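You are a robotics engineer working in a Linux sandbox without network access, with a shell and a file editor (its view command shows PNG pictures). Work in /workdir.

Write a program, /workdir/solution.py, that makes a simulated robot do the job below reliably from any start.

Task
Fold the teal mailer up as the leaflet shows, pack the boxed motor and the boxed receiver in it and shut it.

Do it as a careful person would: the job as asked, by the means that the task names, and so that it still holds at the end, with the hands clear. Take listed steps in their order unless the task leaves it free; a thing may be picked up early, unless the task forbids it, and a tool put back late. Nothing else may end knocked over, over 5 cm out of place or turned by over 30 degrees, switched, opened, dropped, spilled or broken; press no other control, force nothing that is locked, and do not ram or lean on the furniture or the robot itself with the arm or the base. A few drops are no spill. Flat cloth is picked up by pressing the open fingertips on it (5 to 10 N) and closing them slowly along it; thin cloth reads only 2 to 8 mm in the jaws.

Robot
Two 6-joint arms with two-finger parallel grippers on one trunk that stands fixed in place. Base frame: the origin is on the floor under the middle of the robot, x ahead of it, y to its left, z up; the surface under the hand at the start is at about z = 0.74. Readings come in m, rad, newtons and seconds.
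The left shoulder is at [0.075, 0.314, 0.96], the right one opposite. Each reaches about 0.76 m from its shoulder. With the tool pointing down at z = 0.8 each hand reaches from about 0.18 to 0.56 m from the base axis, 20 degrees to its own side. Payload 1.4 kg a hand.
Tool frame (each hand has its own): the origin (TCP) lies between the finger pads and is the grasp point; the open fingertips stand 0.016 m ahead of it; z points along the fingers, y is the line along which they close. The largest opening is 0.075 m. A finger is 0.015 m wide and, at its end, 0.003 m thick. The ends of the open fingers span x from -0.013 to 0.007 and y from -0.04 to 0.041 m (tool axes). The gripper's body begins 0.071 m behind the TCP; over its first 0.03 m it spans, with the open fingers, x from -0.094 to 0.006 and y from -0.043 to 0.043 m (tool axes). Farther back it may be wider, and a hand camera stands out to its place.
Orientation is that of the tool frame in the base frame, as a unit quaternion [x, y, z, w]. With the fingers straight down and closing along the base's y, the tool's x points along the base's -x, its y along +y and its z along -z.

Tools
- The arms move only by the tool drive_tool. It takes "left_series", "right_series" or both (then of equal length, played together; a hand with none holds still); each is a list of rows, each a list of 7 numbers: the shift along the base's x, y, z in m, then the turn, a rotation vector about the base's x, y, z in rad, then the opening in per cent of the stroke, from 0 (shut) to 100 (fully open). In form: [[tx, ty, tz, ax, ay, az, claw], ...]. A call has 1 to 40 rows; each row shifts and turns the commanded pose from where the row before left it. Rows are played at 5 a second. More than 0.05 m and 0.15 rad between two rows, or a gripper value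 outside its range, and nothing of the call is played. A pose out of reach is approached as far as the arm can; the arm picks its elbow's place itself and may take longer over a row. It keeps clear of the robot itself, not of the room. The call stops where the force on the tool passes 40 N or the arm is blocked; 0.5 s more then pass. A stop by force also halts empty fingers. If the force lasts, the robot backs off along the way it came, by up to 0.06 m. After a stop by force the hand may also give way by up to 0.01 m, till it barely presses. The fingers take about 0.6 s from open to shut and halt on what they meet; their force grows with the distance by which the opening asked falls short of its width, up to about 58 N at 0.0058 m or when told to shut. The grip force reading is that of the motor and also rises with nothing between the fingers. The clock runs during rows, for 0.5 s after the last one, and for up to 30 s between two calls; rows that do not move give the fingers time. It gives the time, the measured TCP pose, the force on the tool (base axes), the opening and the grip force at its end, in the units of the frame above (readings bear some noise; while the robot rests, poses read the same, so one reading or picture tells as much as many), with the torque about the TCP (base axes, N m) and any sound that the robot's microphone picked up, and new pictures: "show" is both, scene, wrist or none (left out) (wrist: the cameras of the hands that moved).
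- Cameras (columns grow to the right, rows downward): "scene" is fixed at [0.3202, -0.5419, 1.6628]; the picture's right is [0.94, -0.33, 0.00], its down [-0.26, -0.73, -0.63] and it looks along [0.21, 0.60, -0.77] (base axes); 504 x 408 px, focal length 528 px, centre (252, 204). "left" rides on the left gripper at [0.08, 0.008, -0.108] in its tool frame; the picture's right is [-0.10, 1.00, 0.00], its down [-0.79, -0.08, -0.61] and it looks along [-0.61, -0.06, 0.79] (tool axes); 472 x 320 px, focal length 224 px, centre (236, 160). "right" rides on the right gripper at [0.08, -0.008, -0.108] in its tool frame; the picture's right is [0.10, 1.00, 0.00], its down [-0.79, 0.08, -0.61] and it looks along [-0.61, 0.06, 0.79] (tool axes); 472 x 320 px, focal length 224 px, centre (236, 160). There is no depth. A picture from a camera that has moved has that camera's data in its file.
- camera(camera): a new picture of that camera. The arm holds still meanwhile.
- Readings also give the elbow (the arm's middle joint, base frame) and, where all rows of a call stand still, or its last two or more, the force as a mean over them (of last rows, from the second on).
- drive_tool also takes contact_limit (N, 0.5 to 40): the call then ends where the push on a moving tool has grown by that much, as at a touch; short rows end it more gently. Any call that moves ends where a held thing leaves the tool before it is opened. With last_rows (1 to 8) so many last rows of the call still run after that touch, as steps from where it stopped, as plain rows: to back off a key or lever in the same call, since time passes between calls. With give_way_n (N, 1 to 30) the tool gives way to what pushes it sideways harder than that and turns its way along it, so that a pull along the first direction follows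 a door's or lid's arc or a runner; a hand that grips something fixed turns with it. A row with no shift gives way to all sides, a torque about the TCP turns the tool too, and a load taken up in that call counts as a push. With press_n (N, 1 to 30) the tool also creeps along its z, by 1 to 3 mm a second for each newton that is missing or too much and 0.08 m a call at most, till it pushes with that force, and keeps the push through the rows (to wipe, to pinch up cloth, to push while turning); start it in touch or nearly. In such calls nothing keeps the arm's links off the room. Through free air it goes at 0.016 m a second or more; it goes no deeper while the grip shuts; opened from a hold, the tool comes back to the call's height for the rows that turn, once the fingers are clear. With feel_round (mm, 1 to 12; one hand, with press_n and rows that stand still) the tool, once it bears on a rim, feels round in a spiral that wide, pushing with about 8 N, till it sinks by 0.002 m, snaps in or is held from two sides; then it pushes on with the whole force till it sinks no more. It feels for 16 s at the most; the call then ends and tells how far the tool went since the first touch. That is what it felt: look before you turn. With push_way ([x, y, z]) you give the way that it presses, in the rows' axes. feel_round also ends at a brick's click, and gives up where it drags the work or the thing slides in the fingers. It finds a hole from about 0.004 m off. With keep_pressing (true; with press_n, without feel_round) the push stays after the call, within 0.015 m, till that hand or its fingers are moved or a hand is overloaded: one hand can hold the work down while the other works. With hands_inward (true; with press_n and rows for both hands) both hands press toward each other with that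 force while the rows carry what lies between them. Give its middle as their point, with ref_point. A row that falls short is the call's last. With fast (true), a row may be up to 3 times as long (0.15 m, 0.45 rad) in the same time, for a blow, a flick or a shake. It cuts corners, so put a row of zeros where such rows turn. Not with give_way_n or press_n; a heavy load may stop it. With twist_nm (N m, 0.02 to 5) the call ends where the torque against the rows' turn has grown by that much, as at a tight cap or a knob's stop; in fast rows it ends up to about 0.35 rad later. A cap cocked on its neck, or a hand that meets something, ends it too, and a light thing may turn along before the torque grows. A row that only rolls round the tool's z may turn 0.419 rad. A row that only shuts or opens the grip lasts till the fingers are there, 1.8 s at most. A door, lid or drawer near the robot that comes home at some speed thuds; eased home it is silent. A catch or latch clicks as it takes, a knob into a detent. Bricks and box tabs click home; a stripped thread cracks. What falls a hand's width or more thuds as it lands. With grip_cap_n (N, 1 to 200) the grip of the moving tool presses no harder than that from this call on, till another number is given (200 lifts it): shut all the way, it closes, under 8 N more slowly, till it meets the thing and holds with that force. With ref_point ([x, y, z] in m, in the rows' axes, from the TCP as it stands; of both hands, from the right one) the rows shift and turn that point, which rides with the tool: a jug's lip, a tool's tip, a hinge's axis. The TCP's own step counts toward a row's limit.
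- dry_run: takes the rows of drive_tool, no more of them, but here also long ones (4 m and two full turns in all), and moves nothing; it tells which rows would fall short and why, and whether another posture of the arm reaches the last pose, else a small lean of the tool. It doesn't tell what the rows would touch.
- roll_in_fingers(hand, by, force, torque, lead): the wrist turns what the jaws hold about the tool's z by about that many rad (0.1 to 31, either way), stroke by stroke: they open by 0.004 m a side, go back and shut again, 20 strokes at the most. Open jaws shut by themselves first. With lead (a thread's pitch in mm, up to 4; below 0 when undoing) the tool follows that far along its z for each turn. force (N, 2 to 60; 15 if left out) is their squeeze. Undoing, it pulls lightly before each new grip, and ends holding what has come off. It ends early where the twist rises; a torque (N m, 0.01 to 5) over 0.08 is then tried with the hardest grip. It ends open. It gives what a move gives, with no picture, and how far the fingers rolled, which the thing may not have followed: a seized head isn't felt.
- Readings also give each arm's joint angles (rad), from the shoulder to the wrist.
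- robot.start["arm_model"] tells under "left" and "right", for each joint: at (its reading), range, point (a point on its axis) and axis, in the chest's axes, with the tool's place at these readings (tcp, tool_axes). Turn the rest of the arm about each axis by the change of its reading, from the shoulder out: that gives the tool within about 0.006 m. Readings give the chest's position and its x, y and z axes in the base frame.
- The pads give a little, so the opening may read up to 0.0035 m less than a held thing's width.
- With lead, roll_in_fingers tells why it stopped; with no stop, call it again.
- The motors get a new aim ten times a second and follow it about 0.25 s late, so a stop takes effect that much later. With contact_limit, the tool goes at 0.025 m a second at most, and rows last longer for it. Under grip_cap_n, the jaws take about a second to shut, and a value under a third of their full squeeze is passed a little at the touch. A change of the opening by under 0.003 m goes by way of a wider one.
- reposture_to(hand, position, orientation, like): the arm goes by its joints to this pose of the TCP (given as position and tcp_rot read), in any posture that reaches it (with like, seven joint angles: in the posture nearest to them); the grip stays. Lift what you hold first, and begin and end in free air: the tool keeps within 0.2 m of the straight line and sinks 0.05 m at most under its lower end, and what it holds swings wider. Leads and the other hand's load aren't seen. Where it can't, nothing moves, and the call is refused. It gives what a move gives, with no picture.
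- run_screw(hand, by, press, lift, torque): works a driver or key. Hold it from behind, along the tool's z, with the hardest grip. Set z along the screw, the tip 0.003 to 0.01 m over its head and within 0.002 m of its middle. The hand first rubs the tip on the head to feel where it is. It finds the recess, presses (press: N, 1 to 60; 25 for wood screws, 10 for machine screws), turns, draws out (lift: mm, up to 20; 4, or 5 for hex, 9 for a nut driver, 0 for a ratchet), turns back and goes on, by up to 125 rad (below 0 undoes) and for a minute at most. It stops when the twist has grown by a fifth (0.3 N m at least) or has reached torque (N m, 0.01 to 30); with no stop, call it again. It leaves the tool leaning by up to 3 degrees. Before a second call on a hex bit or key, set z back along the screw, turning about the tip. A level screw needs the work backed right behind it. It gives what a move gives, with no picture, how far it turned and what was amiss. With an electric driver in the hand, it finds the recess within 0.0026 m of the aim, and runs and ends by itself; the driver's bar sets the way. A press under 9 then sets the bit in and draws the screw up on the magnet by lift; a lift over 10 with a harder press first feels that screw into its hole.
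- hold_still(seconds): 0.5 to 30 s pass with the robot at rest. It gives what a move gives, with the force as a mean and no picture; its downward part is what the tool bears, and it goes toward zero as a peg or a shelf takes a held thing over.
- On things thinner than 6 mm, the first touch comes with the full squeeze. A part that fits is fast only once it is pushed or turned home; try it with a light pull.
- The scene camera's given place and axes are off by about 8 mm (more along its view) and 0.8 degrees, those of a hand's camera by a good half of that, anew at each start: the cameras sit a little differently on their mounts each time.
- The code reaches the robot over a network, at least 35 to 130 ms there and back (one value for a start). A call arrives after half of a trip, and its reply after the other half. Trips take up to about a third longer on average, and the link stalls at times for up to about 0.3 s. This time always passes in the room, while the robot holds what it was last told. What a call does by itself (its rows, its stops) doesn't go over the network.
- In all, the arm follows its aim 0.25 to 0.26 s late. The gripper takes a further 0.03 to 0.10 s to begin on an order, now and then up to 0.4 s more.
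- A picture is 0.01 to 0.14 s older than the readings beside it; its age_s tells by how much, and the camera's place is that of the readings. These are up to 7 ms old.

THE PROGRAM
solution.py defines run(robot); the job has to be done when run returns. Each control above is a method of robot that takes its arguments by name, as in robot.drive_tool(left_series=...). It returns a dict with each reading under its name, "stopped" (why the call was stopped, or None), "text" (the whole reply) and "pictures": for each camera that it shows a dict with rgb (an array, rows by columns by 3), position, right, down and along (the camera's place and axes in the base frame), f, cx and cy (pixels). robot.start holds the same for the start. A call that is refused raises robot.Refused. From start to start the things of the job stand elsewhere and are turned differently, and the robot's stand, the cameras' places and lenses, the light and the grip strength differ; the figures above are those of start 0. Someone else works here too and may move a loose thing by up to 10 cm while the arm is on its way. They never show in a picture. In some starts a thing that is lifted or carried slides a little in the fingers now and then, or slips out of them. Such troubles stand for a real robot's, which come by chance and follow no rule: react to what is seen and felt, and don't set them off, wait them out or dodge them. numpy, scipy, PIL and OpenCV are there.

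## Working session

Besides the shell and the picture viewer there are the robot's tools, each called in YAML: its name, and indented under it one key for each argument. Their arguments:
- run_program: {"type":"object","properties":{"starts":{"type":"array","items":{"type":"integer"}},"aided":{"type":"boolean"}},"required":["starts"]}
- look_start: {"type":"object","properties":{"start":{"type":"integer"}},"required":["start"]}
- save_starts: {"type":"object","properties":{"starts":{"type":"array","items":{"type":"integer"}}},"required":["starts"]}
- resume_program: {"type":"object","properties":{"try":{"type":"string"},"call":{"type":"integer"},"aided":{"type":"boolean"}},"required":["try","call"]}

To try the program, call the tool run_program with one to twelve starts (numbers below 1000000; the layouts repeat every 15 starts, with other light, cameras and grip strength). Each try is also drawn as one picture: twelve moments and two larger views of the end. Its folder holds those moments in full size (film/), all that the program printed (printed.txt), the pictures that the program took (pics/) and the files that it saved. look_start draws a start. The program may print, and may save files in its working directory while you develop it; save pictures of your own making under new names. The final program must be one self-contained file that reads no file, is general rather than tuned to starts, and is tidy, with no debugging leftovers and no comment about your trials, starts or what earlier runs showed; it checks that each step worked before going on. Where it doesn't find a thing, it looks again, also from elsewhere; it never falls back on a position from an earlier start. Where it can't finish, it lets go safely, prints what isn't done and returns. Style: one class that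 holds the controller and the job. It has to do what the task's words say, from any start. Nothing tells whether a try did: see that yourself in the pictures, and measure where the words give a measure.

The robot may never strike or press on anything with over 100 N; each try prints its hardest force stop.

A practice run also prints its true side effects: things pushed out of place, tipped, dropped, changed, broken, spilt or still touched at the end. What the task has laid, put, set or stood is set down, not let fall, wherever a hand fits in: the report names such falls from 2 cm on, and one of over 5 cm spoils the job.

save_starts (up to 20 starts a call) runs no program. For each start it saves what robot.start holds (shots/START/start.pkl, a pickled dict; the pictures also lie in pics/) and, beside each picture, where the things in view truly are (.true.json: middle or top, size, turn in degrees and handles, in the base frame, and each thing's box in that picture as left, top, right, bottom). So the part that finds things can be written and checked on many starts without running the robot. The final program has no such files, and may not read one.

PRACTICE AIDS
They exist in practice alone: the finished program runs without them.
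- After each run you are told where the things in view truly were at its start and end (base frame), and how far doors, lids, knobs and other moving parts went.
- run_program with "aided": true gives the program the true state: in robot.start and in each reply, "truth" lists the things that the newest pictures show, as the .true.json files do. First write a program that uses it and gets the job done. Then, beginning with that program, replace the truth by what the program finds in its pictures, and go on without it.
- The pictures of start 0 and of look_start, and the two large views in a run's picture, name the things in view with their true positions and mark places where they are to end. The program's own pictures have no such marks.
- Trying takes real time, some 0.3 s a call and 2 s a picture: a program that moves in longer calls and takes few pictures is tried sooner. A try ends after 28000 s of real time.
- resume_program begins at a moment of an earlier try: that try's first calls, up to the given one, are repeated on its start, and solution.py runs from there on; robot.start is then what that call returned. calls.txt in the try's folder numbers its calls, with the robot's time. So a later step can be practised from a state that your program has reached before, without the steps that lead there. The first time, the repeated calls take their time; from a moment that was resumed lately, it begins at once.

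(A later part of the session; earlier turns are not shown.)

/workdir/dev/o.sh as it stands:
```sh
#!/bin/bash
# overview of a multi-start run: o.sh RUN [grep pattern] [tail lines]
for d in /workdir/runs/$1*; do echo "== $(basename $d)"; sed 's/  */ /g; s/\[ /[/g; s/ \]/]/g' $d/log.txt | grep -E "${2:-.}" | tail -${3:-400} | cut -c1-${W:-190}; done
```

```bash
cd /workdir; ls; ls src; wc -l src/*.py; cat src/x/a.py; ls runs | tail -5
```

```text
dev
pics
runs
shots
solution.py
src
start0
0_head.py
1_arm.py
2_see.py
3_cal.py
4_boxes.py
4_lay.py
5_tools.py
6_walls.py
7_sides.py
8_lid.py
8_run.py
9_tail.py
dev.py
ed.py
mk.py
x
   167 src/0_head.py
   222 src/1_arm.py
   357 src/2_see.py
   125 src/3_cal.py
   232 src/4_boxes.py
   123 src/4_lay.py
    69 src/5_tools.py
   178 src/6_walls.py
   131 src/7_sides.py
   124 src/8_lid.py
   178 src/8_run.py
     3 src/9_tail.py
   115 src/dev.py
    10 src/ed.py
    25 src/mk.py
  2059 total

def exp(j):
    j.look(LEFT);j.fold_tuck(LEFT);j.inspect()
    j.mark('tuck')
    j.shut();j.mark('shut')
    j.finish();j.mark('square')
    j.wait(30);j.log(j.peek(RIGHT,LEFT,0))
098_start19
099_start11
100_start11
101_start11
102_start11
```

resume_program:
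  try: "runs/094_start11"
  call: 370
  aided: true

```text
start 11: the program ran to its end; ended at 947 s after 76 calls; force stops 0; side effects: none; picture: runs/103_start11/film.png
truly, at the start (base frame, m): teal mailer middle [0.485, -0.05, 0.741], turned -88.0 degrees; boxed motor middle [0.521, 0.229, 0.75], turned -107.0 degrees; teal mailer inside top [0.489, -0.05, 0.743], turned -88.0 degrees; boxed receiver middle [0.601, -0.247, 0.748], turned -136.0 degrees; stubby aerial middle [0.418, 0.51, 0.761], turned -90.0 degrees; pink drone battery middle [0.42, 0.42, 0.753], turned -93.0 degrees; red thumb nut middle [0.416, -0.503, 0.747], turned -90.0 degrees; red thumb nut middle [0.416, -0.555, 0.747], turned -90.0 degrees; purple thumb nut middle [0.418, 0.563, 0.748], turned -90.0 degrees; guard post middle [0.49, -0.515, 0.784], turned -90.0 degrees; guard post middle [0.49, -0.56, 0.784], turned -90.0 degrees; brass spacer block middle [0.416, -0.635, 0.746], turned -87.0 degrees; guard post middle [0.49, -0.605, 0.784], turned -90.0 degrees; yellow push-on propeller middle [0.548, 0.408, 0.748], turned -39.0 degrees; red push-on propeller middle [0.548, 0.533, 0.748], turned -70.0 degrees; top plate middle [0.418, 0.725, 0.746], turned -88.0 degrees
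truly, at the end (base frame, m): teal mailer left wall top middle [0.392, 0.06, 0.799], turned to 84.7 degrees (shut 90.0, open 0.0); teal mailer right wall top middle [0.399, -0.1, 0.799], turned to 84.8 degrees (shut 90.0, open 0.0); teal mailer left lid wing middle [0.395, 0.051, 0.778], turned to 91.3 degrees (shut 90.0, open 0.0); teal mailer right lid wing middle [0.402, -0.092, 0.778], turned to 90.2 degrees (shut 90.0, open 0.0); teal mailer left outer wall middle [0.392, 0.063, 0.77], turned to 89.5 degrees (shut 90.0, open 0.0); teal mailer right outer wall middle [0.4, -0.104, 0.77], turned to 89.5 degrees (shut 90.0, open 0.0); teal mailer left inner wall middle [0.392, 0.056, 0.771], turned to 94.6 degrees (shut 90.0, open 0.0); teal mailer right inner wall middle [0.399, -0.097, 0.771], turned to 94.5 degrees (shut 90.0, open 0.0); teal mailer lid middle [0.398, -0.02, 0.799], turned to 90.5 degrees (shut 90.0, open 0.0); teal mailer back wall middle [0.441, -0.018, 0.77], turned to 89.0 degrees (shut 90.0, open 0.0); teal mailer front wall middle [0.352, -0.022, 0.77], turned to 91.3 degrees (shut 90.0, open 0.0); pink drone battery middle [0.42, 0.42, 0.753], turned -93.0 degrees; yellow push-on propeller middle [0.548, 0.408, 0.748], turned -39.0 degrees; guard post middle [0.49, -0.515, 0.784], turned -90.0 degrees; red thumb nut middle [0.416, -0.503, 0.747], turned -90.0 degrees; yellow push-on propeller middle [0.674, 0.412, 0.748], turned -8.0 degrees
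truly, parts that move: teal mailer right front ear turns from 90 (shut) to 0 (open) degrees: 89.2 at the start, 89.2 to 89.4 on the way, 89.4 at the end; teal mailer front wall turns from 90 (shut) to 0 (open) degrees: 79.3 at the start, 79.1 to 91.3 on the way, 91.3 at the end; teal mailer right inner wall turns from 90 (shut) to 0 (open) degrees: 94.2 at the start, 94.2 to 94.5 on the way, 94.5 at the end; teal mailer right wall top turns from 90 (shut) to 0 (open) degrees: 85 at the start, 84.8 to 85 on the way, 84.8 at the end; teal mailer right outer wall turns from 90 (shut) to 0 (open) degrees: 89.4 at the start, 89.3 to 89.5 on the way, 89.5 at the end; teal mailer right back ear turns from 90 (shut) to 0 (open) degrees: 89.2 at the start, 89.2 to 89.2 on the way, 89.2 at the end; teal mailer left lid wing turns from 90 (shut) to 0 (open) degrees: 91.4 at the start, 91.3 to 91.4 on the way, 91.3 at the end; teal mailer back wall turns from 90 (shut) to 0 (open) degrees: 78.5 at the start, 78.3 to 89.1 on the way, 89 at the end
```

```bash
cd /workdir; W=170 dev/o.sh 103; cat src/8_lid.py
```

```text
== 103_start11
371 LOOK [-1] 0.83/131 [407.1 -3.6] -89.5 d [0.6 0.4] front=79(79) back=80(78) lid=-17 Rfe=90~3(89) Rbe=89(89) Rw=91(90) Ro=91(89) Rt=85~5(85) Ri=95~5(94) Lfe=89 Lbe=89(8
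374 tuck pinched 5.80 [0.407, -0.016, 0.741] -92.0 front=79.1 back=78.4 lid=-16.4 tuck=21.4 Rfe=89.2 Rbe=89.2 Rw=90.3 Ro=89.4 Rt=85.0 Ri=94.3 Lw=91.4 Li=94.4
381 tuck most [0.407, -0.016, 0.743] -91.0 back=78.3 lid=-12.4 tuck=94.9 Rfe=89.2 Rw=90.2 Rt=84.9 Lfe=89.2 Lbe=89.2 Lw=91.4 Lo=89.4 Lt=84.8 Li=94.4
389 LOOK [1, -1] 0.83/339 [407.4 -1.7] -88.6 d [0.4 1.9] front=78 back=79 lid=15(15) tuck=58(56) Rfe=89~3 Rbe=89(89) Rw=91(90) Ro=90(89) Rt=84~5(85) Ri=95~5(94) Lfe=89 Lb
389 MARK tuck t=798
392 LOOK [1] 0.92/145 [406.4 -0.5] -88.5 d [-1. 1.2] front=78 back=79(79) lid=15(15) tuck=58(56) Rfe=89~3 Rbe=89(89) Rw=91(90) Ro=91 Rt=84~5 Ri=95~5(94) Lfe=89~3(89) Lbe=
396 steer 1 [-0.2 -1. -0.7] [0. 0. 0.] [0.406, -0.017, 0.741] -91.0 front=79.1 back=78.6 lid=27.4 tuck=76.4 Rw=90.2 Rt=84.9 Ri=94.4 Lfe=89.2 Lbe=89.2 Lw=91.4 Lo=89.4 Lt=8
398 steer 1 [-0.4 0.9 -1.3] [-0.1 -0.7 -0.5] [0.406, -0.017, 0.741] -91.0 front=79.1 back=78.6 lid=32.2 tuck=92.7 Rw=90.2 Rt=84.9 Ri=94.4 Lfe=89.2 Lbe=89.2 Lw=91.4 Lo=89.
400 steer 1 [-0.7 1.1 1.9] [-0.4 -0.1 -1.4] [0.406, -0.017, 0.741] -91.0 front=79.2 back=78.6 lid=36.4 tuck=97.0 Rw=90.2 Rt=84.9 Ri=94.4 Lfe=89.2 Lbe=89.2 Lw=91.4 Lo=89.4
402 steer 1 [-1. -0.2 0.5] [-0.9 0.7 -0.1] [0.406, -0.017, 0.741] -91.0 front=79.2 back=78.7 lid=47.4 tuck=97.0 Rw=90.2 Rt=84.8 Ri=94.4 Lfe=89.2 Lbe=89.2 Lw=91.4 Lo=89.4 
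404 steer 1 [-0.7 -4.2 -3.6] [0. 0. 0.] [0.406, -0.017, 0.741] -90.0 front=79.2 back=78.7 lid=51.7 tuck=102.7 Rw=90.2 Rt=84.8 Ri=94.4 Lbe=89.2 Lw=91.4 Lo=89.4 Lt=84.7 Li=
405 steer -1 [-0.8 3.6 1.6] [0. 0. 0.] [0.406, -0.017, 0.741] -90.0 front=79.2 back=78.7 lid=51.7 tuck=102.7 Rw=90.2 Rt=84.8 Ri=94.4 Lbe=89.2 Lw=91.4 Lo=89.4 Lt=84.7 Li=9
407 steer 1 [1.1 -4.5 -4.9] [-0.5 -3. -2.5] [0.406, -0.017, 0.741] -90.0 front=79.2 back=78.7 lid=59.9 tuck=104.7 Rw=90.2 Rt=84.8 Ri=94.4 Lbe=89.2 Lw=91.4 Lo=89.4 Lt=84.7
408 steer -1 [1. 2.5 0.2] [-0.5 2.5 1.1] [0.406, -0.017, 0.741] -90.0 front=79.2 back=78.7 lid=59.9 tuck=104.7 Rw=90.2 Rt=84.8 Ri=94.4 Lbe=89.2 Lw=91.4 Lo=89.4 Lt=84.7 Li
410 steer 1 [2.6 -3.9 -3.] [0.3 -6.1 -6.] [0.408, -0.017, 0.741] -90.0 front=79.2 back=78.7 lid=70.1 tuck=102.4 Rw=90.2 Rt=84.8 Ri=94.4 Lbe=89.2 Lw=91.3 Lo=89.4 Lt=84.7 L
411 steer -1 [0.6 0.9 0.3] [0.1 4.3 1.2] [0.408, -0.017, 0.741] -90.0 front=79.2 back=78.7 lid=70.1 tuck=102.4 Rw=90.2 Rt=84.8 Ri=94.4 Lbe=89.2 Lw=91.3 Lo=89.4 Lt=84.7 Li
413 steer 1 [1.8 -1.1 0.7] [2.2 -8.8 -8.] [0.409, -0.017, 0.741] -89.0 front=79.2 back=78.7 lid=83.0 tuck=91.3 Rfe=89.2 Rw=90.2 Rt=84.8 Ri=94.4 Lbe=89.2 Lw=91.3 Lt=84.7 L
414 steer -1 [0.2 -0.1 0.3] [0.6 4.9 1.4] [0.409, -0.017, 0.741] -89.0 front=79.2 back=78.7 lid=83.0 tuck=91.2 Rfe=89.2 Rw=90.2 Rt=84.8 Ri=94.4 Lbe=89.2 Lw=91.3 Lt=84.7 L
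416 steer 1 [-2.8 -4.7 1.6] [0. 0. 0.] [0.409, -0.017, 0.741] -89.0 front=79.2 back=78.7 lid=85.0 tuck=81.0 Rfe=89.2 Rw=90.2 Rt=84.8 Ri=94.4 Lbe=89.2 Lw=91.3 Lt=84.7 Li=9
418 steer 1 [-2.4 -7.6 0.8] [-1.9 -3.3 1.1] [0.409, -0.017, 0.741] -89.0 front=79.2 back=78.8 lid=84.9 tuck=81.0 Rfe=89.2 Rw=90.2 Rt=84.8 Ri=94.4 Lbe=89.2 Lw=91.3 Lt=84.7
420 steer 1 [-7.2 6.1 10.5] [-3.6 -8.6 1.7] [0.394, -0.021, 0.741] -90.0 front=79.2 back=78.8 lid=104.3 tuck=73.2 Rfe=89.2 Rw=90.2 Ro=89.4 Rt=84.8 Ri=94.4 Lbe=89.2 Lw=91.
422 steer 1 [-5.8 5.8 5.1] [-8.7 -4.4 9.1] [0.394, -0.021, 0.741] -90.0 front=79.2 back=78.8 lid=104.3 tuck=73.2 Rfe=89.2 Rw=90.2 Ro=89.4 Rt=84.8 Ri=94.4 Lbe=89.2 Lw=91.3
424 steer 1 [-6. 5.1 1.2] [-10. -0.3 10.] [0.394, -0.021, 0.741] -90.0 front=79.2 back=78.8 lid=104.4 tuck=73.1 Rfe=89.2 Rw=90.2 Ro=89.4 Rt=84.8 Ri=94.4 Lbe=89.2 Lw=91.3 
427 let go [0.394, -0.02, 0.741] -90.0 front=79.2 back=78.7 lid=101.4 tuck=75.2 Rw=90.2 Rt=84.8 Ri=94.5 Lfe=89.2 Lbe=89.2 Lw=91.3 Lt=84.7 Li=94.6
432 LOOK [1, -1] 0.66/316 [396.6 -7.7] -87.7 d [-9.8 -7.2] front=79 back=79 lid=96 tuck=78~7 Rfe=89~3(89) Rbe=89~3(89) Rw=91(90) Ro=91(89) Rt=84~5(85) Ri=95~5(94) Lfe=90~
432 TRY shut the lid 0 margin 8.1
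432 MARK shut t=857
436 squeezed [0.396, -0.021, 0.742] -88.0 front=91.3 back=89.1 lid=90.5 tuck=89.1 Rfe=89.4 Rw=90.2 Rt=84.8 Ri=94.5 Lfe=89.4 Lbe=89.3 Lw=91.3 Lo=89.5 Lt=84.7 Li=94.6
442 LOOK [1, -1] 0.87/247 [396.8 -7.8] -85.2 d [0.2 -0.1] front=91(91) back=88(89) lid=88(90) tuck=85~8(89) Rfe=89~3 Rbe=89~3 Rw=91(90) Ro=90(90) Rt=84~5(85) Ri=95~5(94) 
442 TRY square the walls 0 margin 2.9
442 MARK square t=898
446 [0.396, -0.02, 0.741] -87.0 front=91.3 back=89.0 lid=90.5 tuck=89.1 Rw=90.2 Ro=89.5 Rt=84.8 Ri=94.5 Lw=91.3 Lo=89.5 Lt=84.7 Li=94.6

    # ---- Lid ----

    def fold_wing(self, side):
        """Fold a wing nearly flat and hold it there, until it springs back no farther than square."""
        def poker(degrees, force=0, gap=0):
            self.note(side, 'wing', degrees)
            self.expect('lid', lid + force * 3 * np.cos(np.radians(degrees)), 3)
            return self.against(side, 'wing', (109, 153), attitude(55, 85, 0, -20), force * Z, gap)

        for deeper in (3, 1.5, 5, 9):
            start, lid = self.angle(('wing', side)), self.angle('lid')
            behind = poker(start, gap=6)
            self.move({side: [self.shifted(side, behind, (50, -10, 35)), self.shifted(side, behind, (30, 0, 6))]})
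            self.move({side: [behind]}, 6)
            self.move({side: [poker(degrees, 1.6, -deeper * degrees / 158) for degrees in np.linspace(start + 8, 158, 12)]}, 6)
            self.log('wing', deeper, self.peek(side, -side))  #D
            self.wait(10)
            self.move({side: [poker(135, 1), poker(112, .5), poker(92), poker(80, gap=8)]}, 10)
            self.move({side: [self.shifted(side, poker(80, gap=8), (45, -5, 30))]})
            self.note(side, 'wing', 88)
            self.look(side)
            if self.angle(('wing', side)) > 87:
                return

    def closing(self):
        """How many degrees forward of upright the lid stands."""
        return self.angle('lid') + self.angle('back') - 90

    def set_lid(self, closing, tuck):
        """Expect the lid this many degrees forward of upright, and the tuck flap at its angle."""
        self.expect('lid', closing + 90 - self.angle('back'), 6)
        self.expect('tuck', tuck, 8)

    def fold_tuck(self, side):
        """Crease the tuck flap by a twist of the hand that pinches it, then bring the lid forward by it."""
        def about(opening, x=48, y=214):
            return self.at(side, carry(self.lie(side, 'tuck'), (x, y, CARD / 2)), attitude(slope, 0, 90, -34), opening)

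        def grip(closing, tuck, opening=0, back=0, down=7):
            self.set_lid(closing, tuck)
            return self.pinch(side, 'tuck', tuck, (48, 214), attitude(-90, 0, 90, -34), opening, back, push=-down * Z)

        slope, deeper = np.clip(self.closing() + self.angle('tuck'), 4, 64), 5 * self.tries
        self.move({side: [about(50, 150, 220), about(50, 95, 225)]})
        self.move({side: [about(opening) for opening in (50, 25, 25, 14, 14, 0, 0, 0)]}, 8)
        self.log('tuck pinched', self.arms[side].width, self.peek(-side))  #D
        self.require(self.arms[side].width > 1.2, 'the fingers missed the tuck flap')
        if self.arms[-side].force.any():
            self.move({side: [grip(-20, degrees, down=3) for degrees in (27, 40, 52, 65)]}, 6)
            self.release(-side)
            self.stand_by(-side)
        self.move({side: [grip(-20, 65, down=5), grip(-22, 86, down=6), grip(-28 - deeper, 96 + deeper)]}, 6)
        self.log('tuck most', self.peek(-side))  #D
        self.wait(9)
        self.move({side: [grip(-15, 78), grip(3, 62), grip(20, 48, down=5)]}, 6)
        self.wait(8)
        self.move({side: [grip(10, 53, down=2)] + [grip(3, 56, opening, down=0) for opening in (0, 12, 30)]}, 6)
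        self.move({side: [grip(3, 56, 30, 50, 0)]}, 15)

    def close_lid(self, side):
        """Take the lid and its tuck flap between two fingertips, lead the flap into the box and press the lid
        down. The other hand stands behind the back wall, so that the mailer cannot slide away."""
        def backstop(gap, force=0):
            return self.against(-side, 'back', (0, 86), attitude(54, 90, 0), force * Z, gap)

        def corner(closing, tuck, tilt, gap, force, forward=0, lift=0):
            self.set_lid(closing, tuck)
            axes, flap, lid = attitude(tilt, 0, 90, -33), self.lie(side, 'tuck'), self.lie(side, 'lid')
            across, normal = turn(X, tilt) @ Y, lid[:3, 2]
            front = carry(flap, (0, 222 - closing / 25, -self.ahead(axes, flap[:3, 2], 1)))
            span = ((lid[:3, 3] - front) @ normal - self.ahead(axes, normal, 1) - gap) / (across @ normal)
            return self.at(side, front + across * span / 2 + lift * Z, axes, span - 2.5, forward * normal - force * lid[:3, 1])

        def on_lid(closing, tilt, opening, down):
            self.set_lid(closing, 80)
            axes, lid = attitude(tilt, 0, 90, -33), self.lie(side, 'lid')
            behind = carry(lid, (0, 154, -self.ahead(axes, lid[:3, 2], 1)))
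            return self.at(side, behind - turn(X, tilt) @ Y * (opening / 2 + 1.25), axes, opening, -down * Z)

        way_in = [self.shifted(-side, backstop(0), shift) for shift in ((130, 10, 70), (70, 35, 45), (0, 22, 0))]
        self.move({-side: way_in})
        self.move({-side: [backstop(2)]}, 4)
        self.look(side, shift=3)
        start, tuck = self.closing(), self.angle('tuck')
        early = np.clip(start + 15, 12, 48)
        tilt = np.interp(early, (15, 34, 48), (-4, 8, 18))
        above = corner(start, tuck, tilt, 20, 0, lift=12)
        self.move({side: [self.shifted(side, above, (40, 0, 30)), above]}, 25)
        self.move({side: [corner(start, tuck, tilt, 20, .3)]}, 5)
        self.steer({side: [corner(early - 3, 78, tilt, 15, 1.3, .4), corner(early, 97, tilt, 8, 2.4, .5),
                           corner(early + 3, 97, tilt, 0, 2.7, .8), corner(max(early + 3, 36), 97, max(tilt, 10), 0, 2.7, .8)]}, 5, 14)
        self.steer({side: [corner(closing, 97, tilt, 0, 2.7, .6) for closing, tilt in ((max(early + 3, 46), 17), (56, 21), (64, 24))]
                    + [corner(72, 93, 24, 0, 2.7, 1)], -side: [backstop(0, 1.3)] * 4}, 5, 14)
        self.steer({side: [on_lid(75, 17, 58, 5), on_lid(78, 9, 66, 7)] + [on_lid(closing, 3, 68, 8) for closing in (83, 88, 92)]}, 4, 18)
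        self.wait(10)
        self.move({side: [self.here(side), self.here(side, 25 * Z)], -side: way_in[-1:]}, 6)
        self.log('let go', self.peek(side))  #D
        self.move({side: [self.here(side, 90 * Z)]})
        self.move({-side: way_in[1::-1]})
        self.inspect()

    def square_up(self):
        """Squeeze the front and back walls upright; their ears stick in the side walls and keep them so."""
        def pads(front, back, force=0, gap=0):
            self.expect('front', front, 3)
            self.expect('back', back, 3)
            return {RIGHT: self.against(RIGHT, 'front', (-20, -90), attitude(50, 25, 75, -12), force * Z, gap),
                    LEFT: self.against(LEFT, 'back', (17, 94), attitude(50, 90, 0, 5), force * Z, gap)}

        def go(pace, *steps):
            self.move({side: [step[side] for step in steps] for side in HANDS}, pace)

        front, back, lid = (self.angle(name) for name in ('front', 'back', 'lid'))
        near = pads(front, back, gap=12)
        above = {RIGHT: self.shifted(RIGHT, near[RIGHT], (30, 5, 60)), LEFT: self.shifted(LEFT, near[LEFT], (60, 5, 70))}
        go(35, above, near)
        go(3, pads(front, back, gap=4), pads(front, back, .5), pads(92, 92, 6.5))
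        self.log('squeezed', self.peek(RIGHT, LEFT))  #D
        self.wait(15)
        go(3, pads(90, 90, 3), pads(90, 90), pads(90, 88, gap=18))
        go(35, above)
        self.set_lid(90, 85)
        self.inspect()
```

View /workdir/runs/103_start11/film.png

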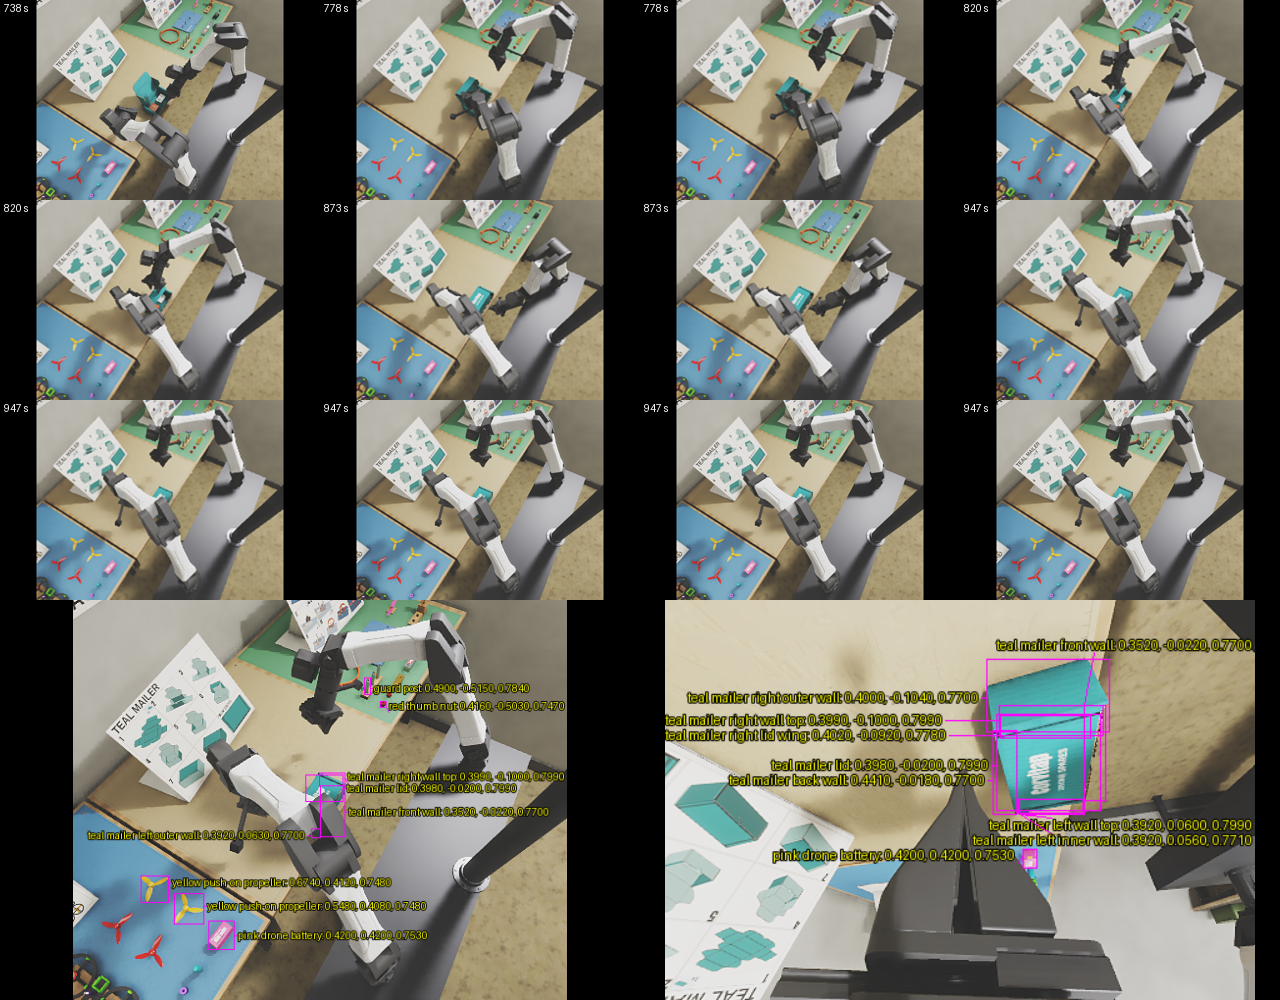

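```bash
cd /workdir/src; cat 0_head.py 1_arm.py
```

```text
"""Fold a roll-end mailer, pack two boxed parts in it and shut it.

Lengths are in mm and forces in N. The mailer's frame has its origin under the middle of its
floor, x to the right-hand wall, y to the lid and z up. Moves are written for the right hand
(side +1) and mirrored for the left one (side -1). A tool pose is that of the fingertips.
"""
import re
from contextlib import suppress
from functools import partial
from types import SimpleNamespace

import cv2
import numpy as np
from scipy.ndimage import map_coordinates
from scipy.spatial.transform import Rotation

RIGHT, LEFT = 1, -1
HANDS = {RIGHT: 'right', LEFT: 'left'}
TABLE = 740.0
CARD = 3.0
TIP_AHEAD = 16.0
STROKE = 75.0
X, Y, Z = np.eye(3)
TCP = np.eye(4) - TIP_AHEAD * np.outer(np.eye(4)[2], np.eye(4)[3])
ROW_UNITS = np.array([1e3, 1e3, 1e3, 1, 1, 1])  # the robot takes rows to four decimals of m and rad

JOINTS = [0, 1, 3, 4, 5, 6]
STIFFNESS = np.array([80, 80, 80, 10, 10, 10]) * 1e3
FRICTION = np.array([4.5, 12, 9.5, 8, 7.5, 7]) * 1e-3
# Spread of the arm's errors: joint zeros, joint gains, sag, place of the base, camera mount.
ERROR_SPREAD = np.r_[[.05] * 6, [.015] * 6, .003, .003, .015, .015, [4] * 3, [.005] * 3,
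                     [5] * 3, [.01] * 3]
LINK_WEIGHTS = np.triu(np.tile([1.5, 1, .5, 1.2], (4, 1))) * 9.81e-3
USUAL_POSTURE = np.array([.4, .8, 1.3, .8, 1.57, 0])
EASY_JOINTS = np.array([[-1.2, -1.2, .3, -1.35, .4, -1.85], [2, 1.9, 2.6, 1.4, 2.7, 1.85]])
# One finger's cross-sections: distance behind the tip, least x, thickness.
FINGER = np.array([(0, -7, 2.5), (21, -26, 8), (33, -40, 13), (45, -60, 22), (54, -82, 28),
                   (63, -100, 28), (72, -100, 28)])
FINGER_EDGES = np.array([(x, sign * np.interp(behind, FINGER[:, 0], FINGER[:, 2]), -behind)
                         for behind in range(55) for sign in (1, -1)
                         for x in np.linspace(np.interp(behind, FINGER[:, 0], FINGER[:, 1]), 6, 5)])
TIP_CORNER = np.array([5.5, 1.3, 0])

# The flat blank. Each panel: parent, direction away from its crease, place of the crease, outline.
BLANK = {
    'floor': (None, None, 0, [(-83.2, -44.5), (83.2, -44.5), (83.2, 44.5), (-83.2, 44.5)]),
    'front': ('floor', -Y, 44.5, [(80, -44.5), (-80, -44.5), (-80, -100.1), (-10.7, -100.1),
                                  (-7.6, -92.4), (0, -89.3), (7.6, -92.4), (10.7, -100.1),
                                  (80, -100.1)]),
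    'back': ('floor', Y, 44.5, [(-80, 44.5), (80, 44.5), (80, 101.3), (-80, 101.3)]),
    'lid': ('back', Y, 101.3, [(-72, 101.3), (72, 101.3), (72, 187.1), (-72, 187.1)]),
    'tuck': ('lid', Y, 187.1, [(-66.4, 187.1), (66.4, 187.1), (66.4, 220), (61.8, 229.2),
                               (52, 237.5), (-52, 237.5), (-61.8, 229.2), (-66.4, 220)]),
}
for _s in HANDS:
    for _name, _parent, _crease, _outline in [
        ('front ear', 'front', 80, [(80, -98.3), (95, -97.1), (119, -82.6), (119, -52),
                                    (115, -47.5), (80, -47.5)]),
        ('back ear', 'back', 80, [(80, 47.5), (115, 47.5), (119, 52), (119, 82.6), (95, 97.1),
                                  (80, 98.3)]),
        ('wing', 'lid', 72, [(72, 105), (78, 105.5), (88, 109.2), (98, 115.2), (109.2, 127),
                             (118.8, 141), (118.8, 164), (72, 179.3)]),
        ('outer', 'floor', 83.2, [(83.2, -45.6), (140.2, -45.6), (140.2, 45.6), (83.2, 45.6)]),
        ('top', ('outer', _s), 140.2, [(140.2, -41.6), (147.1, -41.3), (147.1, 41.3),
                                       (140.2, 41.6)]),
        ('inner', ('top', _s), 147.1, [(147.1, -41.3), (200, -38.7), (200, 38.7), (147.1, 41.3)]),
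    ]:
        BLANK[_name, _s] = (_parent, _s * X, _crease, [(_s * x, y) for x, y in _outline[::_s]])
PANELS = list(BLANK)
CREASE_INSET = 1.2  # by so much a folded crease is rounded off
BLANK_MIDDLE = np.array([0, 45., 0])
# Pairs of nooks in the blank's outline (x, y, direction out of it); a fingertip in each holds the blank fast.
NOOKS = [[(side * x, y, 90 + side * (way - 90)) for x, y, way in pair] for side in HANDS
         for pair in [((122, -49, -45), (-122, 49, 135)), ((75, 182, 40), (-122, -49, 225)), ((75, 182, 40), (0, -93, -90))]]
BOXES = {'motor': (46, 46, 20), 'receiver': (54, 36, 16)}
GRIP_HEIGHT = 8.0
BOX_SQUEEZE = 25
# Where the hands pass low over the table: middle along y, and half sizes, in the mailer's frame.
HAND_ZONES = [(-28, (320, 33)), (50, (255, 110)), (50, (200, 135))]
# Places (from the base, in the mailer's axes) and attitudes from which the whole mat is seen.
LOOKOUTS = [((200, 300, 200), (10, 30, 30)), ((330, 370, 220), (0, 0, 70)), ((230, 430, 200), (15, 0, 0))]
# Places in the mailer's frame, and attitudes, from which it is inspected.
INSPECTIONS = [((190, -20, 130), (30, 70, 20)), ((150, -80, 190), (20, 40, 20)), ((200, 10, 210), (15, 70, 50))]
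LID_INSPECTIONS = [((150, 65, 150), (22, 85, 70))] + INSPECTIONS[::-1]
# Places over the blank's middle, and attitudes, from which the hand cameras are calibrated.
FIRST_VIEWS = [((120, -90, 130), (20, 40, 25)), ((110, -60, 80), (15, 50, 0)), ((150, -50, 70), (45, 80, 5)),
               ((130, -120, 80), (35, 15, 55)), ((130, -40, 60), (25, 45, 30))]
CLOSE_VIEWS = [((100, -90, 90), (10, 40, 20)), ((170, -50, 45), (45, 90, 0)), ((135, -130, 50), (40, 5, 75)),
               ((90, 0, 60), (55, 85, 5)), ((90, -70, 45), (25, 20, -20)), ((110, -30, 130), (35, 50, 30)),
               ((200, -60, 60), (15, 60, 10))]


class Failed(Exception):
    """A step did not work."""


def frame(rotation=np.eye(3), place=(0, 0, 0)):
    result = np.eye(4)
    result[:3, :3], result[:3, 3] = rotation, place
    return result


def spin(vector):
    """Rotation matrix of a rotation vector."""
    return cv2.Rodrigues(np.asarray(vector, float))[0]


def turn(axis, degrees):
    return spin(np.asarray(axis) * np.radians(degrees))


def turn_between(start, end):
    """Rotation vector that takes one frame's axes to another's."""
    r = end[:3, :3] @ start[:3, :3].T
    half = np.array([r[2, 1] - r[1, 2], r[0, 2] - r[2, 0], r[1, 0] - r[0, 1]]) / 2
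    sine = np.sqrt(half @ half) + 1e-12
    return half * np.arctan2(sine, (r.trace() - 1) / 2) / sine


def cross(a, b):
    return a[..., [1, 2, 0]] * b[..., [2, 0, 1]] - a[..., [2, 0, 1]] * b[..., [1, 2, 0]]


def hinge(axis, point, radians):
    rotation = spin(axis * radians)
    return frame(rotation, point - rotation @ point)


def carry(pose, points):
    return np.asarray(points, float) @ pose[:3, :3].T + pose[:3, 3]


def nudge(pose, twist):
    """A pose shifted by twist[:3] and turned about its own origin by twist[3:]."""
    return frame(spin(twist[3:]) @ pose[:3, :3], pose[:3, 3] + twist[:3])


def twist_between(start, end):
    return np.concatenate([end[:3, 3] - start[:3, 3], turn_between(start, end)])


def attitude(tilt, heading, yaw, skew=0):
    """Axes of the right tool: its camera yawed from the front to the right, its tip tilted
    towards a heading (0 to the lid, 90 to the left), and a last turn about the closing line."""
    return (turn(turn(Z, heading) @ X, tilt) @ turn(Z, yaw + 90) @ np.diag([-1., 1, -1])
            @ turn(Y, skew))


def wrap(degrees, period=360):
    return (degrees + period / 2) % period - period / 2


class MailerJob:
    """The controller of both arms, the cameras' model of the mailer, and the job's steps."""

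    def __init__(self, robot):
        self.robot = robot
        self.reading = robot.start
        self.arms = {side: self.new_arm(side) for side in HANDS}
        self.scene_error = np.zeros(6)
        self.state = np.zeros(2 + len(PANELS))
        self.spread = np.diag(np.r_[400, 400, .01, [1e-6] * (len(PANELS) - 1)])
        self.sightings, self.blank_places, self.fingertips = [], [], {}
        self.clicked, self.latched, self.tries = False, set(), 0
        self.boxes, self.target, self.room_map = {}, (400, 0), None
        self.build_blank()

    # ---- The arms' geometry ----

    def new_arm(self, side):
        model = self.reading['arm_model'][HANDS[side]]
        chest = np.array(self.reading['chest position']) * 1e3
        axes = np.array(model['axis'])[JOINTS]
        tool = frame(Rotation.from_matrix(np.array(model['tool_axes']).T).as_matrix(),
                     np.array(model['tcp']) * 1e3 + chest) @ frame(place=TIP_AHEAD * Z)
        arm = SimpleNamespace(
            side=side, name=HANDS[side], zero=np.array(model['at'])[JOINTS], tool=tool,
            limits=np.array(model['range'])[JOINTS], axes=axes / np.linalg.norm(axes, axis=1)[:, None],
            points=np.array(model['point'])[JOINTS] * 1e3 + chest, errors=np.zeros(len(ERROR_SPREAD)),
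            local=np.zeros(6), way=np.zeros(6), force=np.zeros(3))
        arm.screws = np.array([(hinge(axis, point, np.pi / 2) - hinge(axis, point, -np.pi / 2)) / 2
                               for axis, point in zip(arm.axes, arm.points)])
        arm.opening = min(STROKE, self.reading[arm.name + '_gripper_width'] * 1e3)
        self.read_arm(arm)
        arm.aim, arm.wanted = arm.read, arm.joints
        arm.goal = self.true_pose(arm, arm.joints)
        arm.mount = np.linalg.inv(arm.read) @ self.given_camera(self.reading['pictures'][arm.name])
        return arm

    def read_arm(self, arm):
        reading = self.reading
        arm.read = frame(Rotation.from_quat(reading[arm.name + '_tcp_rot']).as_matrix(),
                         np.array(reading[arm.name + '_position']) * 1e3) @ frame(place=TIP_AHEAD * Z)
        arm.joints = self.solve(arm, arm.read, np.array(reading[arm.name + '_joint angles'])[JOINTS])[0]
        arm.width = reading[arm.name + '_gripper_width'] * 1e3

    @staticmethod
    def chain(arm, joints):
        """The ideal arm's tip pose, with a point on each joint's axis and those axes."""
        angles = (joints - arm.zero)[:, None, None]
        links = np.eye(4) + np.sin(angles) * arm.screws + (1 - np.cos(angles)) * (arm.screws @ arm.screws)
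        for index in range(1, 6):
            links[index] = links[index - 1] @ links[index]
        points = (links[:, :3, :3] @ arm.points[..., None])[..., 0] + links[:, :3, 3]
        return links[5] @ arm.tool, points, (links[:, :3, :3] @ arm.axes[..., None])[..., 0]

    def levers(self, arm, joints):
        """How the tip moves with each joint."""
        pose, points, axes = self.chain(arm, joints)
        return cross(axes, pose[:3, 3] - points)

    def solve(self, arm, target, joints):
        """The ideal arm's joint angles for a tip pose, and how far they fall short of it."""
        scale = np.r_[1, 1, 1, 200, 200, 200]
        for _ in range(50):
            pose, points, axes = self.chain(arm, joints)
            miss = twist_between(pose, target) * scale
            if np.linalg.norm(miss) < .01:
                break
            slope = np.hstack([cross(axes, pose[:3, 3] - points), 200 * axes]).T
            step = np.linalg.solve(slope.T @ slope + 10 * np.eye(6), slope.T @ miss)
            joints = joints + step * min(1, .4 / np.abs(step).max())
        return joints, np.linalg.norm(miss)

    def joint_errors(self, arm, joints, errors):
        """By how much the joints truly stand off their readings."""
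        pose, points, axes = self.chain(arm, joints)
        middles = np.vstack([(points[1:4] + points[2:5]) / 2, carry(pose, (-35, 0, -130))])
        levers = np.einsum('jk,jki->ji', LINK_WEIGHTS, middles - points[1:5, None])
        result = errors[:6] + errors[6:12] * (joints - USUAL_POSTURE)
        result[1:5] += errors[12:16] * cross(levers, axes[1:5])[:, 2]
        return result

    @staticmethod
    def base_error(errors):
        middle = frame(place=(400, 0, TABLE))
        return nudge(middle, errors[16:22]) @ np.linalg.inv(middle)

    def true_pose(self, arm, joints, errors=None):
        errors = arm.errors if errors is None else errors
        pose = self.chain(arm, joints + self.joint_errors(arm, joints, errors))[0]
        return nudge(self.base_error(errors) @ pose, arm.local)

    def joints_for(self, arm, pose, near):
        """The readings at which the tip truly has this pose."""
        ideal = np.linalg.inv(self.base_error(arm.errors)) @ nudge(pose, -arm.local)
        true, miss = self.solve(arm, ideal, near)
        joints = true - self.joint_errors(arm, true, arm.errors)
        joints = true - self.joint_errors(arm, joints, arm.errors)
        if miss > .5 or (joints < arm.limits[:, 0] + .03).any() or (joints > arm.limits[:, 1] - .03).any():
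            MailerJob.unreach = ('UNREACH', arm.name, carry(np.linalg.inv(self.mailer()), pose[:3, 3]).round(), joints.round(2), round(miss))  #D
            raise Failed(f'the {arm.name} hand cannot reach its place')
        return joints

    def tip(self, side):
        """Where the fingertips are, in the mailer's frame as the right hand would have it."""
        arm = self.arms[side]
        place = self.true_pose(arm, arm.joints)[:3, 3]
        return carry(np.linalg.inv(self.mailer()), place) * (side, 1, 1)

    # ---- Motion ----

    def at(self, side, place, axes, opening=0, push=(0, 0, 0), origin=None):
        """A waypoint from its right-handed description in the mailer's (or another) frame."""
        origin = self.mailer() if origin is None else origin
        mirror = np.diag([side, 1., 1])
        pose = origin @ frame(mirror @ axes @ np.diag([1., side, 1]), mirror @ place)
        return SimpleNamespace(pose=pose, opening=opening, push=origin[:3, :3] @ mirror @ push)

    def plan(self, arm, waypoints, pace):
        """Rows through the waypoints that allow for the joints' friction and for the push."""
        steps, last = [], SimpleNamespace(pose=arm.goal, opening=arm.opening, push=arm.force)
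        for number, point in enumerate(waypoints):
            twist = twist_between(last.pose, point.pose)
            length = max(np.linalg.norm(twist[:3]) / pace, np.linalg.norm(twist[3:]) / min(.12, pace / 150),
                         np.linalg.norm(point.push - last.push) / 3, 1)
            shares = np.linspace(0, 1, int(np.ceil(length - .01)) + 1)[1:]
            if point is waypoints[-1] and np.linalg.norm(twist[:3]) / len(shares) > 8:
                shares = np.r_[shares[:-1], 1 - np.array([.4, .12, 0]) / len(shares)]
            steps += [(number, nudge(last.pose, twist * share), point.opening,
                       last.push + (point.push - last.push) * share) for share in shares]
            last = point
        after = SimpleNamespace(**vars(arm))
        rows, after.bound_for = [], []
        for number, pose, opening, push in steps:
            if pose[2, 3] < TABLE - 12:
                raise Failed('a move would go through the table')
            joints = self.joints_for(arm, pose, after.wanted)
            after.way = np.clip(after.way + (joints - after.wanted) / .002, -1, 1)
            lead = FRICTION * after.way + self.levers(arm, joints) @ push / STIFFNESS
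            aim = self.chain(arm, joints + lead)[0]
            after.rows = getattr(after, 'rows', [])[:len(rows)] + [(joints, joints + lead, opening)]  #D
            tcp = after.aim @ TCP
            twist = twist_between(tcp, aim @ TCP)
            parts = int(max(np.linalg.norm(twist[:3]) / 49, np.linalg.norm(twist[3:]) / .148)) + 1
            row = np.round(twist / ROW_UNITS / parts, 4)
            rows += [[*row, opening / STROKE * 100]] * parts
            after.bound_for += [number] * parts
            after.aim = nudge(tcp, row * ROW_UNITS * parts) @ np.linalg.inv(TCP)
            after.wanted, after.goal, after.opening, after.force = joints, pose, opening, push
        return rows, after

    def move(self, paths, pace=35, **options):
        """Take one or both hands through waypoints at `pace` mm a row."""
        plans = {side: self.plan(self.arms[side], path, pace) for side, path in paths.items()}
        count = max(len(rows) for rows, _ in plans.values())
        series = {}
        for side, (rows, after) in plans.items():
            rows += [[0] * 6 + rows[-1][6:]] * (count - len(rows))
            series[after.name + '_series'] = np.array(rows, float).tolist()
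            vars(self.arms[side]).update(vars(after))
        for first in range(0, count, 40):
            self.reading = self.robot.drive_tool(
                **{name: rows[first:first + 40] for name, rows in series.items()}, **options)
            self.calls += 1  #D
            for arm in self.arms.values():
                self.read_arm(arm)
            self.trace(paths)  #D
            self.clicked |= 'click' in self.reading['text']
            stopped = self.reading['stopped'] or ''
            if stopped or 'approached as far' in self.reading['text']:
                holding = {side: [SimpleNamespace(pose=arm.goal, opening=arm.opening, push=arm.force)]
                           for side, arm in self.arms.items() if arm.force.any()}
                for side in HANDS if stopped else paths:
                    self.start_afresh(self.arms[side])
                row = re.search(r'row (\d+)', self.reading['text'])
                if 'left the tool' not in stopped or not row:
                    raise Failed('an arm was stopped on its way')
                # Card that slips between the fingers ends a call too; the rest of the way still holds.
                done = first + int(row[1])
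                rest = {side: path[self.arms[side].bound_for[:done][-1]:] for side, path in paths.items()}
                return self.move({**holding, **rest}, pace, **options)

    def travel(self, paths):
        """Take free hands through waypoints, or as near to them as they get."""
        try:
            if paths:
                self.move(paths)
        except Failed:
            for side in paths:
                self.resume_aim(side)

    def steer(self, paths, pace, limit):
        """Take hands to one waypoint after another, making up for how far they missed the last."""
        extra = {side: np.zeros(3) for side in paths}
        for points in zip(*paths.values()):
            self.move({side: [SimpleNamespace(**{**vars(point), 'pose': frame(place=extra[side]) @ point.pose})]
                       for side, point in zip(paths, points)}, pace)
            for side, point in zip(paths, points):
                arm = self.arms[side]
                miss = (point.pose - self.true_pose(arm, arm.joints))[:3, 3]
                self.log('  steer', side, miss @ self.mailer()[:3, :3], extra[side] @ self.mailer()[:3, :3], self.peek(side) if self.angle('tuck') > 20 else '')  #D
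                self.require(np.linalg.norm(miss) < limit, 'a hand is held up')
                extra[side] = np.clip(extra[side] + .7 * miss, -10, 10)

    def wait(self, seconds):
        self.robot.hold_still(seconds=seconds)
        self.calls += 1  #D

    def start_afresh(self, arm):
        """After a stop the robot aims at where the hand is."""
        arm.aim, arm.wanted, arm.goal = arm.read, arm.joints, self.true_pose(arm, arm.joints)
        arm.way, arm.force = np.zeros(6), np.zeros(3)

    def resume_aim(self, side):
        """Tell the robot outright to aim at where a free hand is."""
        arm = self.arms[side]
        tcp = arm.read @ TCP
        with suppress(self.robot.Refused):
            self.calls += 1  #D
            self.reading = self.robot.reposture_to(
                hand=arm.name, position=(tcp[:3, 3] / 1e3).tolist(), like=self.reading[arm.name + '_joint angles'],
                orientation=Rotation.from_matrix(tcp[:3, :3]).as_quat().tolist())
            self.start_afresh(arm)
            self.read_arm(arm)

    def felt(self, side):
        """The force that the tip exerts, from how far the joints trail their aims (base axes)."""
        arm = self.arms[side]
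        trail = self.solve(arm, arm.aim, arm.joints)[0] - arm.joints - FRICTION * arm.way
        return np.linalg.lstsq(self.levers(arm, arm.joints) / (STIFFNESS * FRICTION)[:, None],
                               trail / FRICTION, rcond=None)[0]

    def here(self, side, shift=(0, 0, 0), opening=None):
        """The hand's present goal as a waypoint, shifted along the base's axes."""
        arm = self.arms[side]
        return SimpleNamespace(pose=frame(place=shift) @ arm.goal, push=np.zeros(3),
                               opening=arm.opening if opening is None else opening)
```

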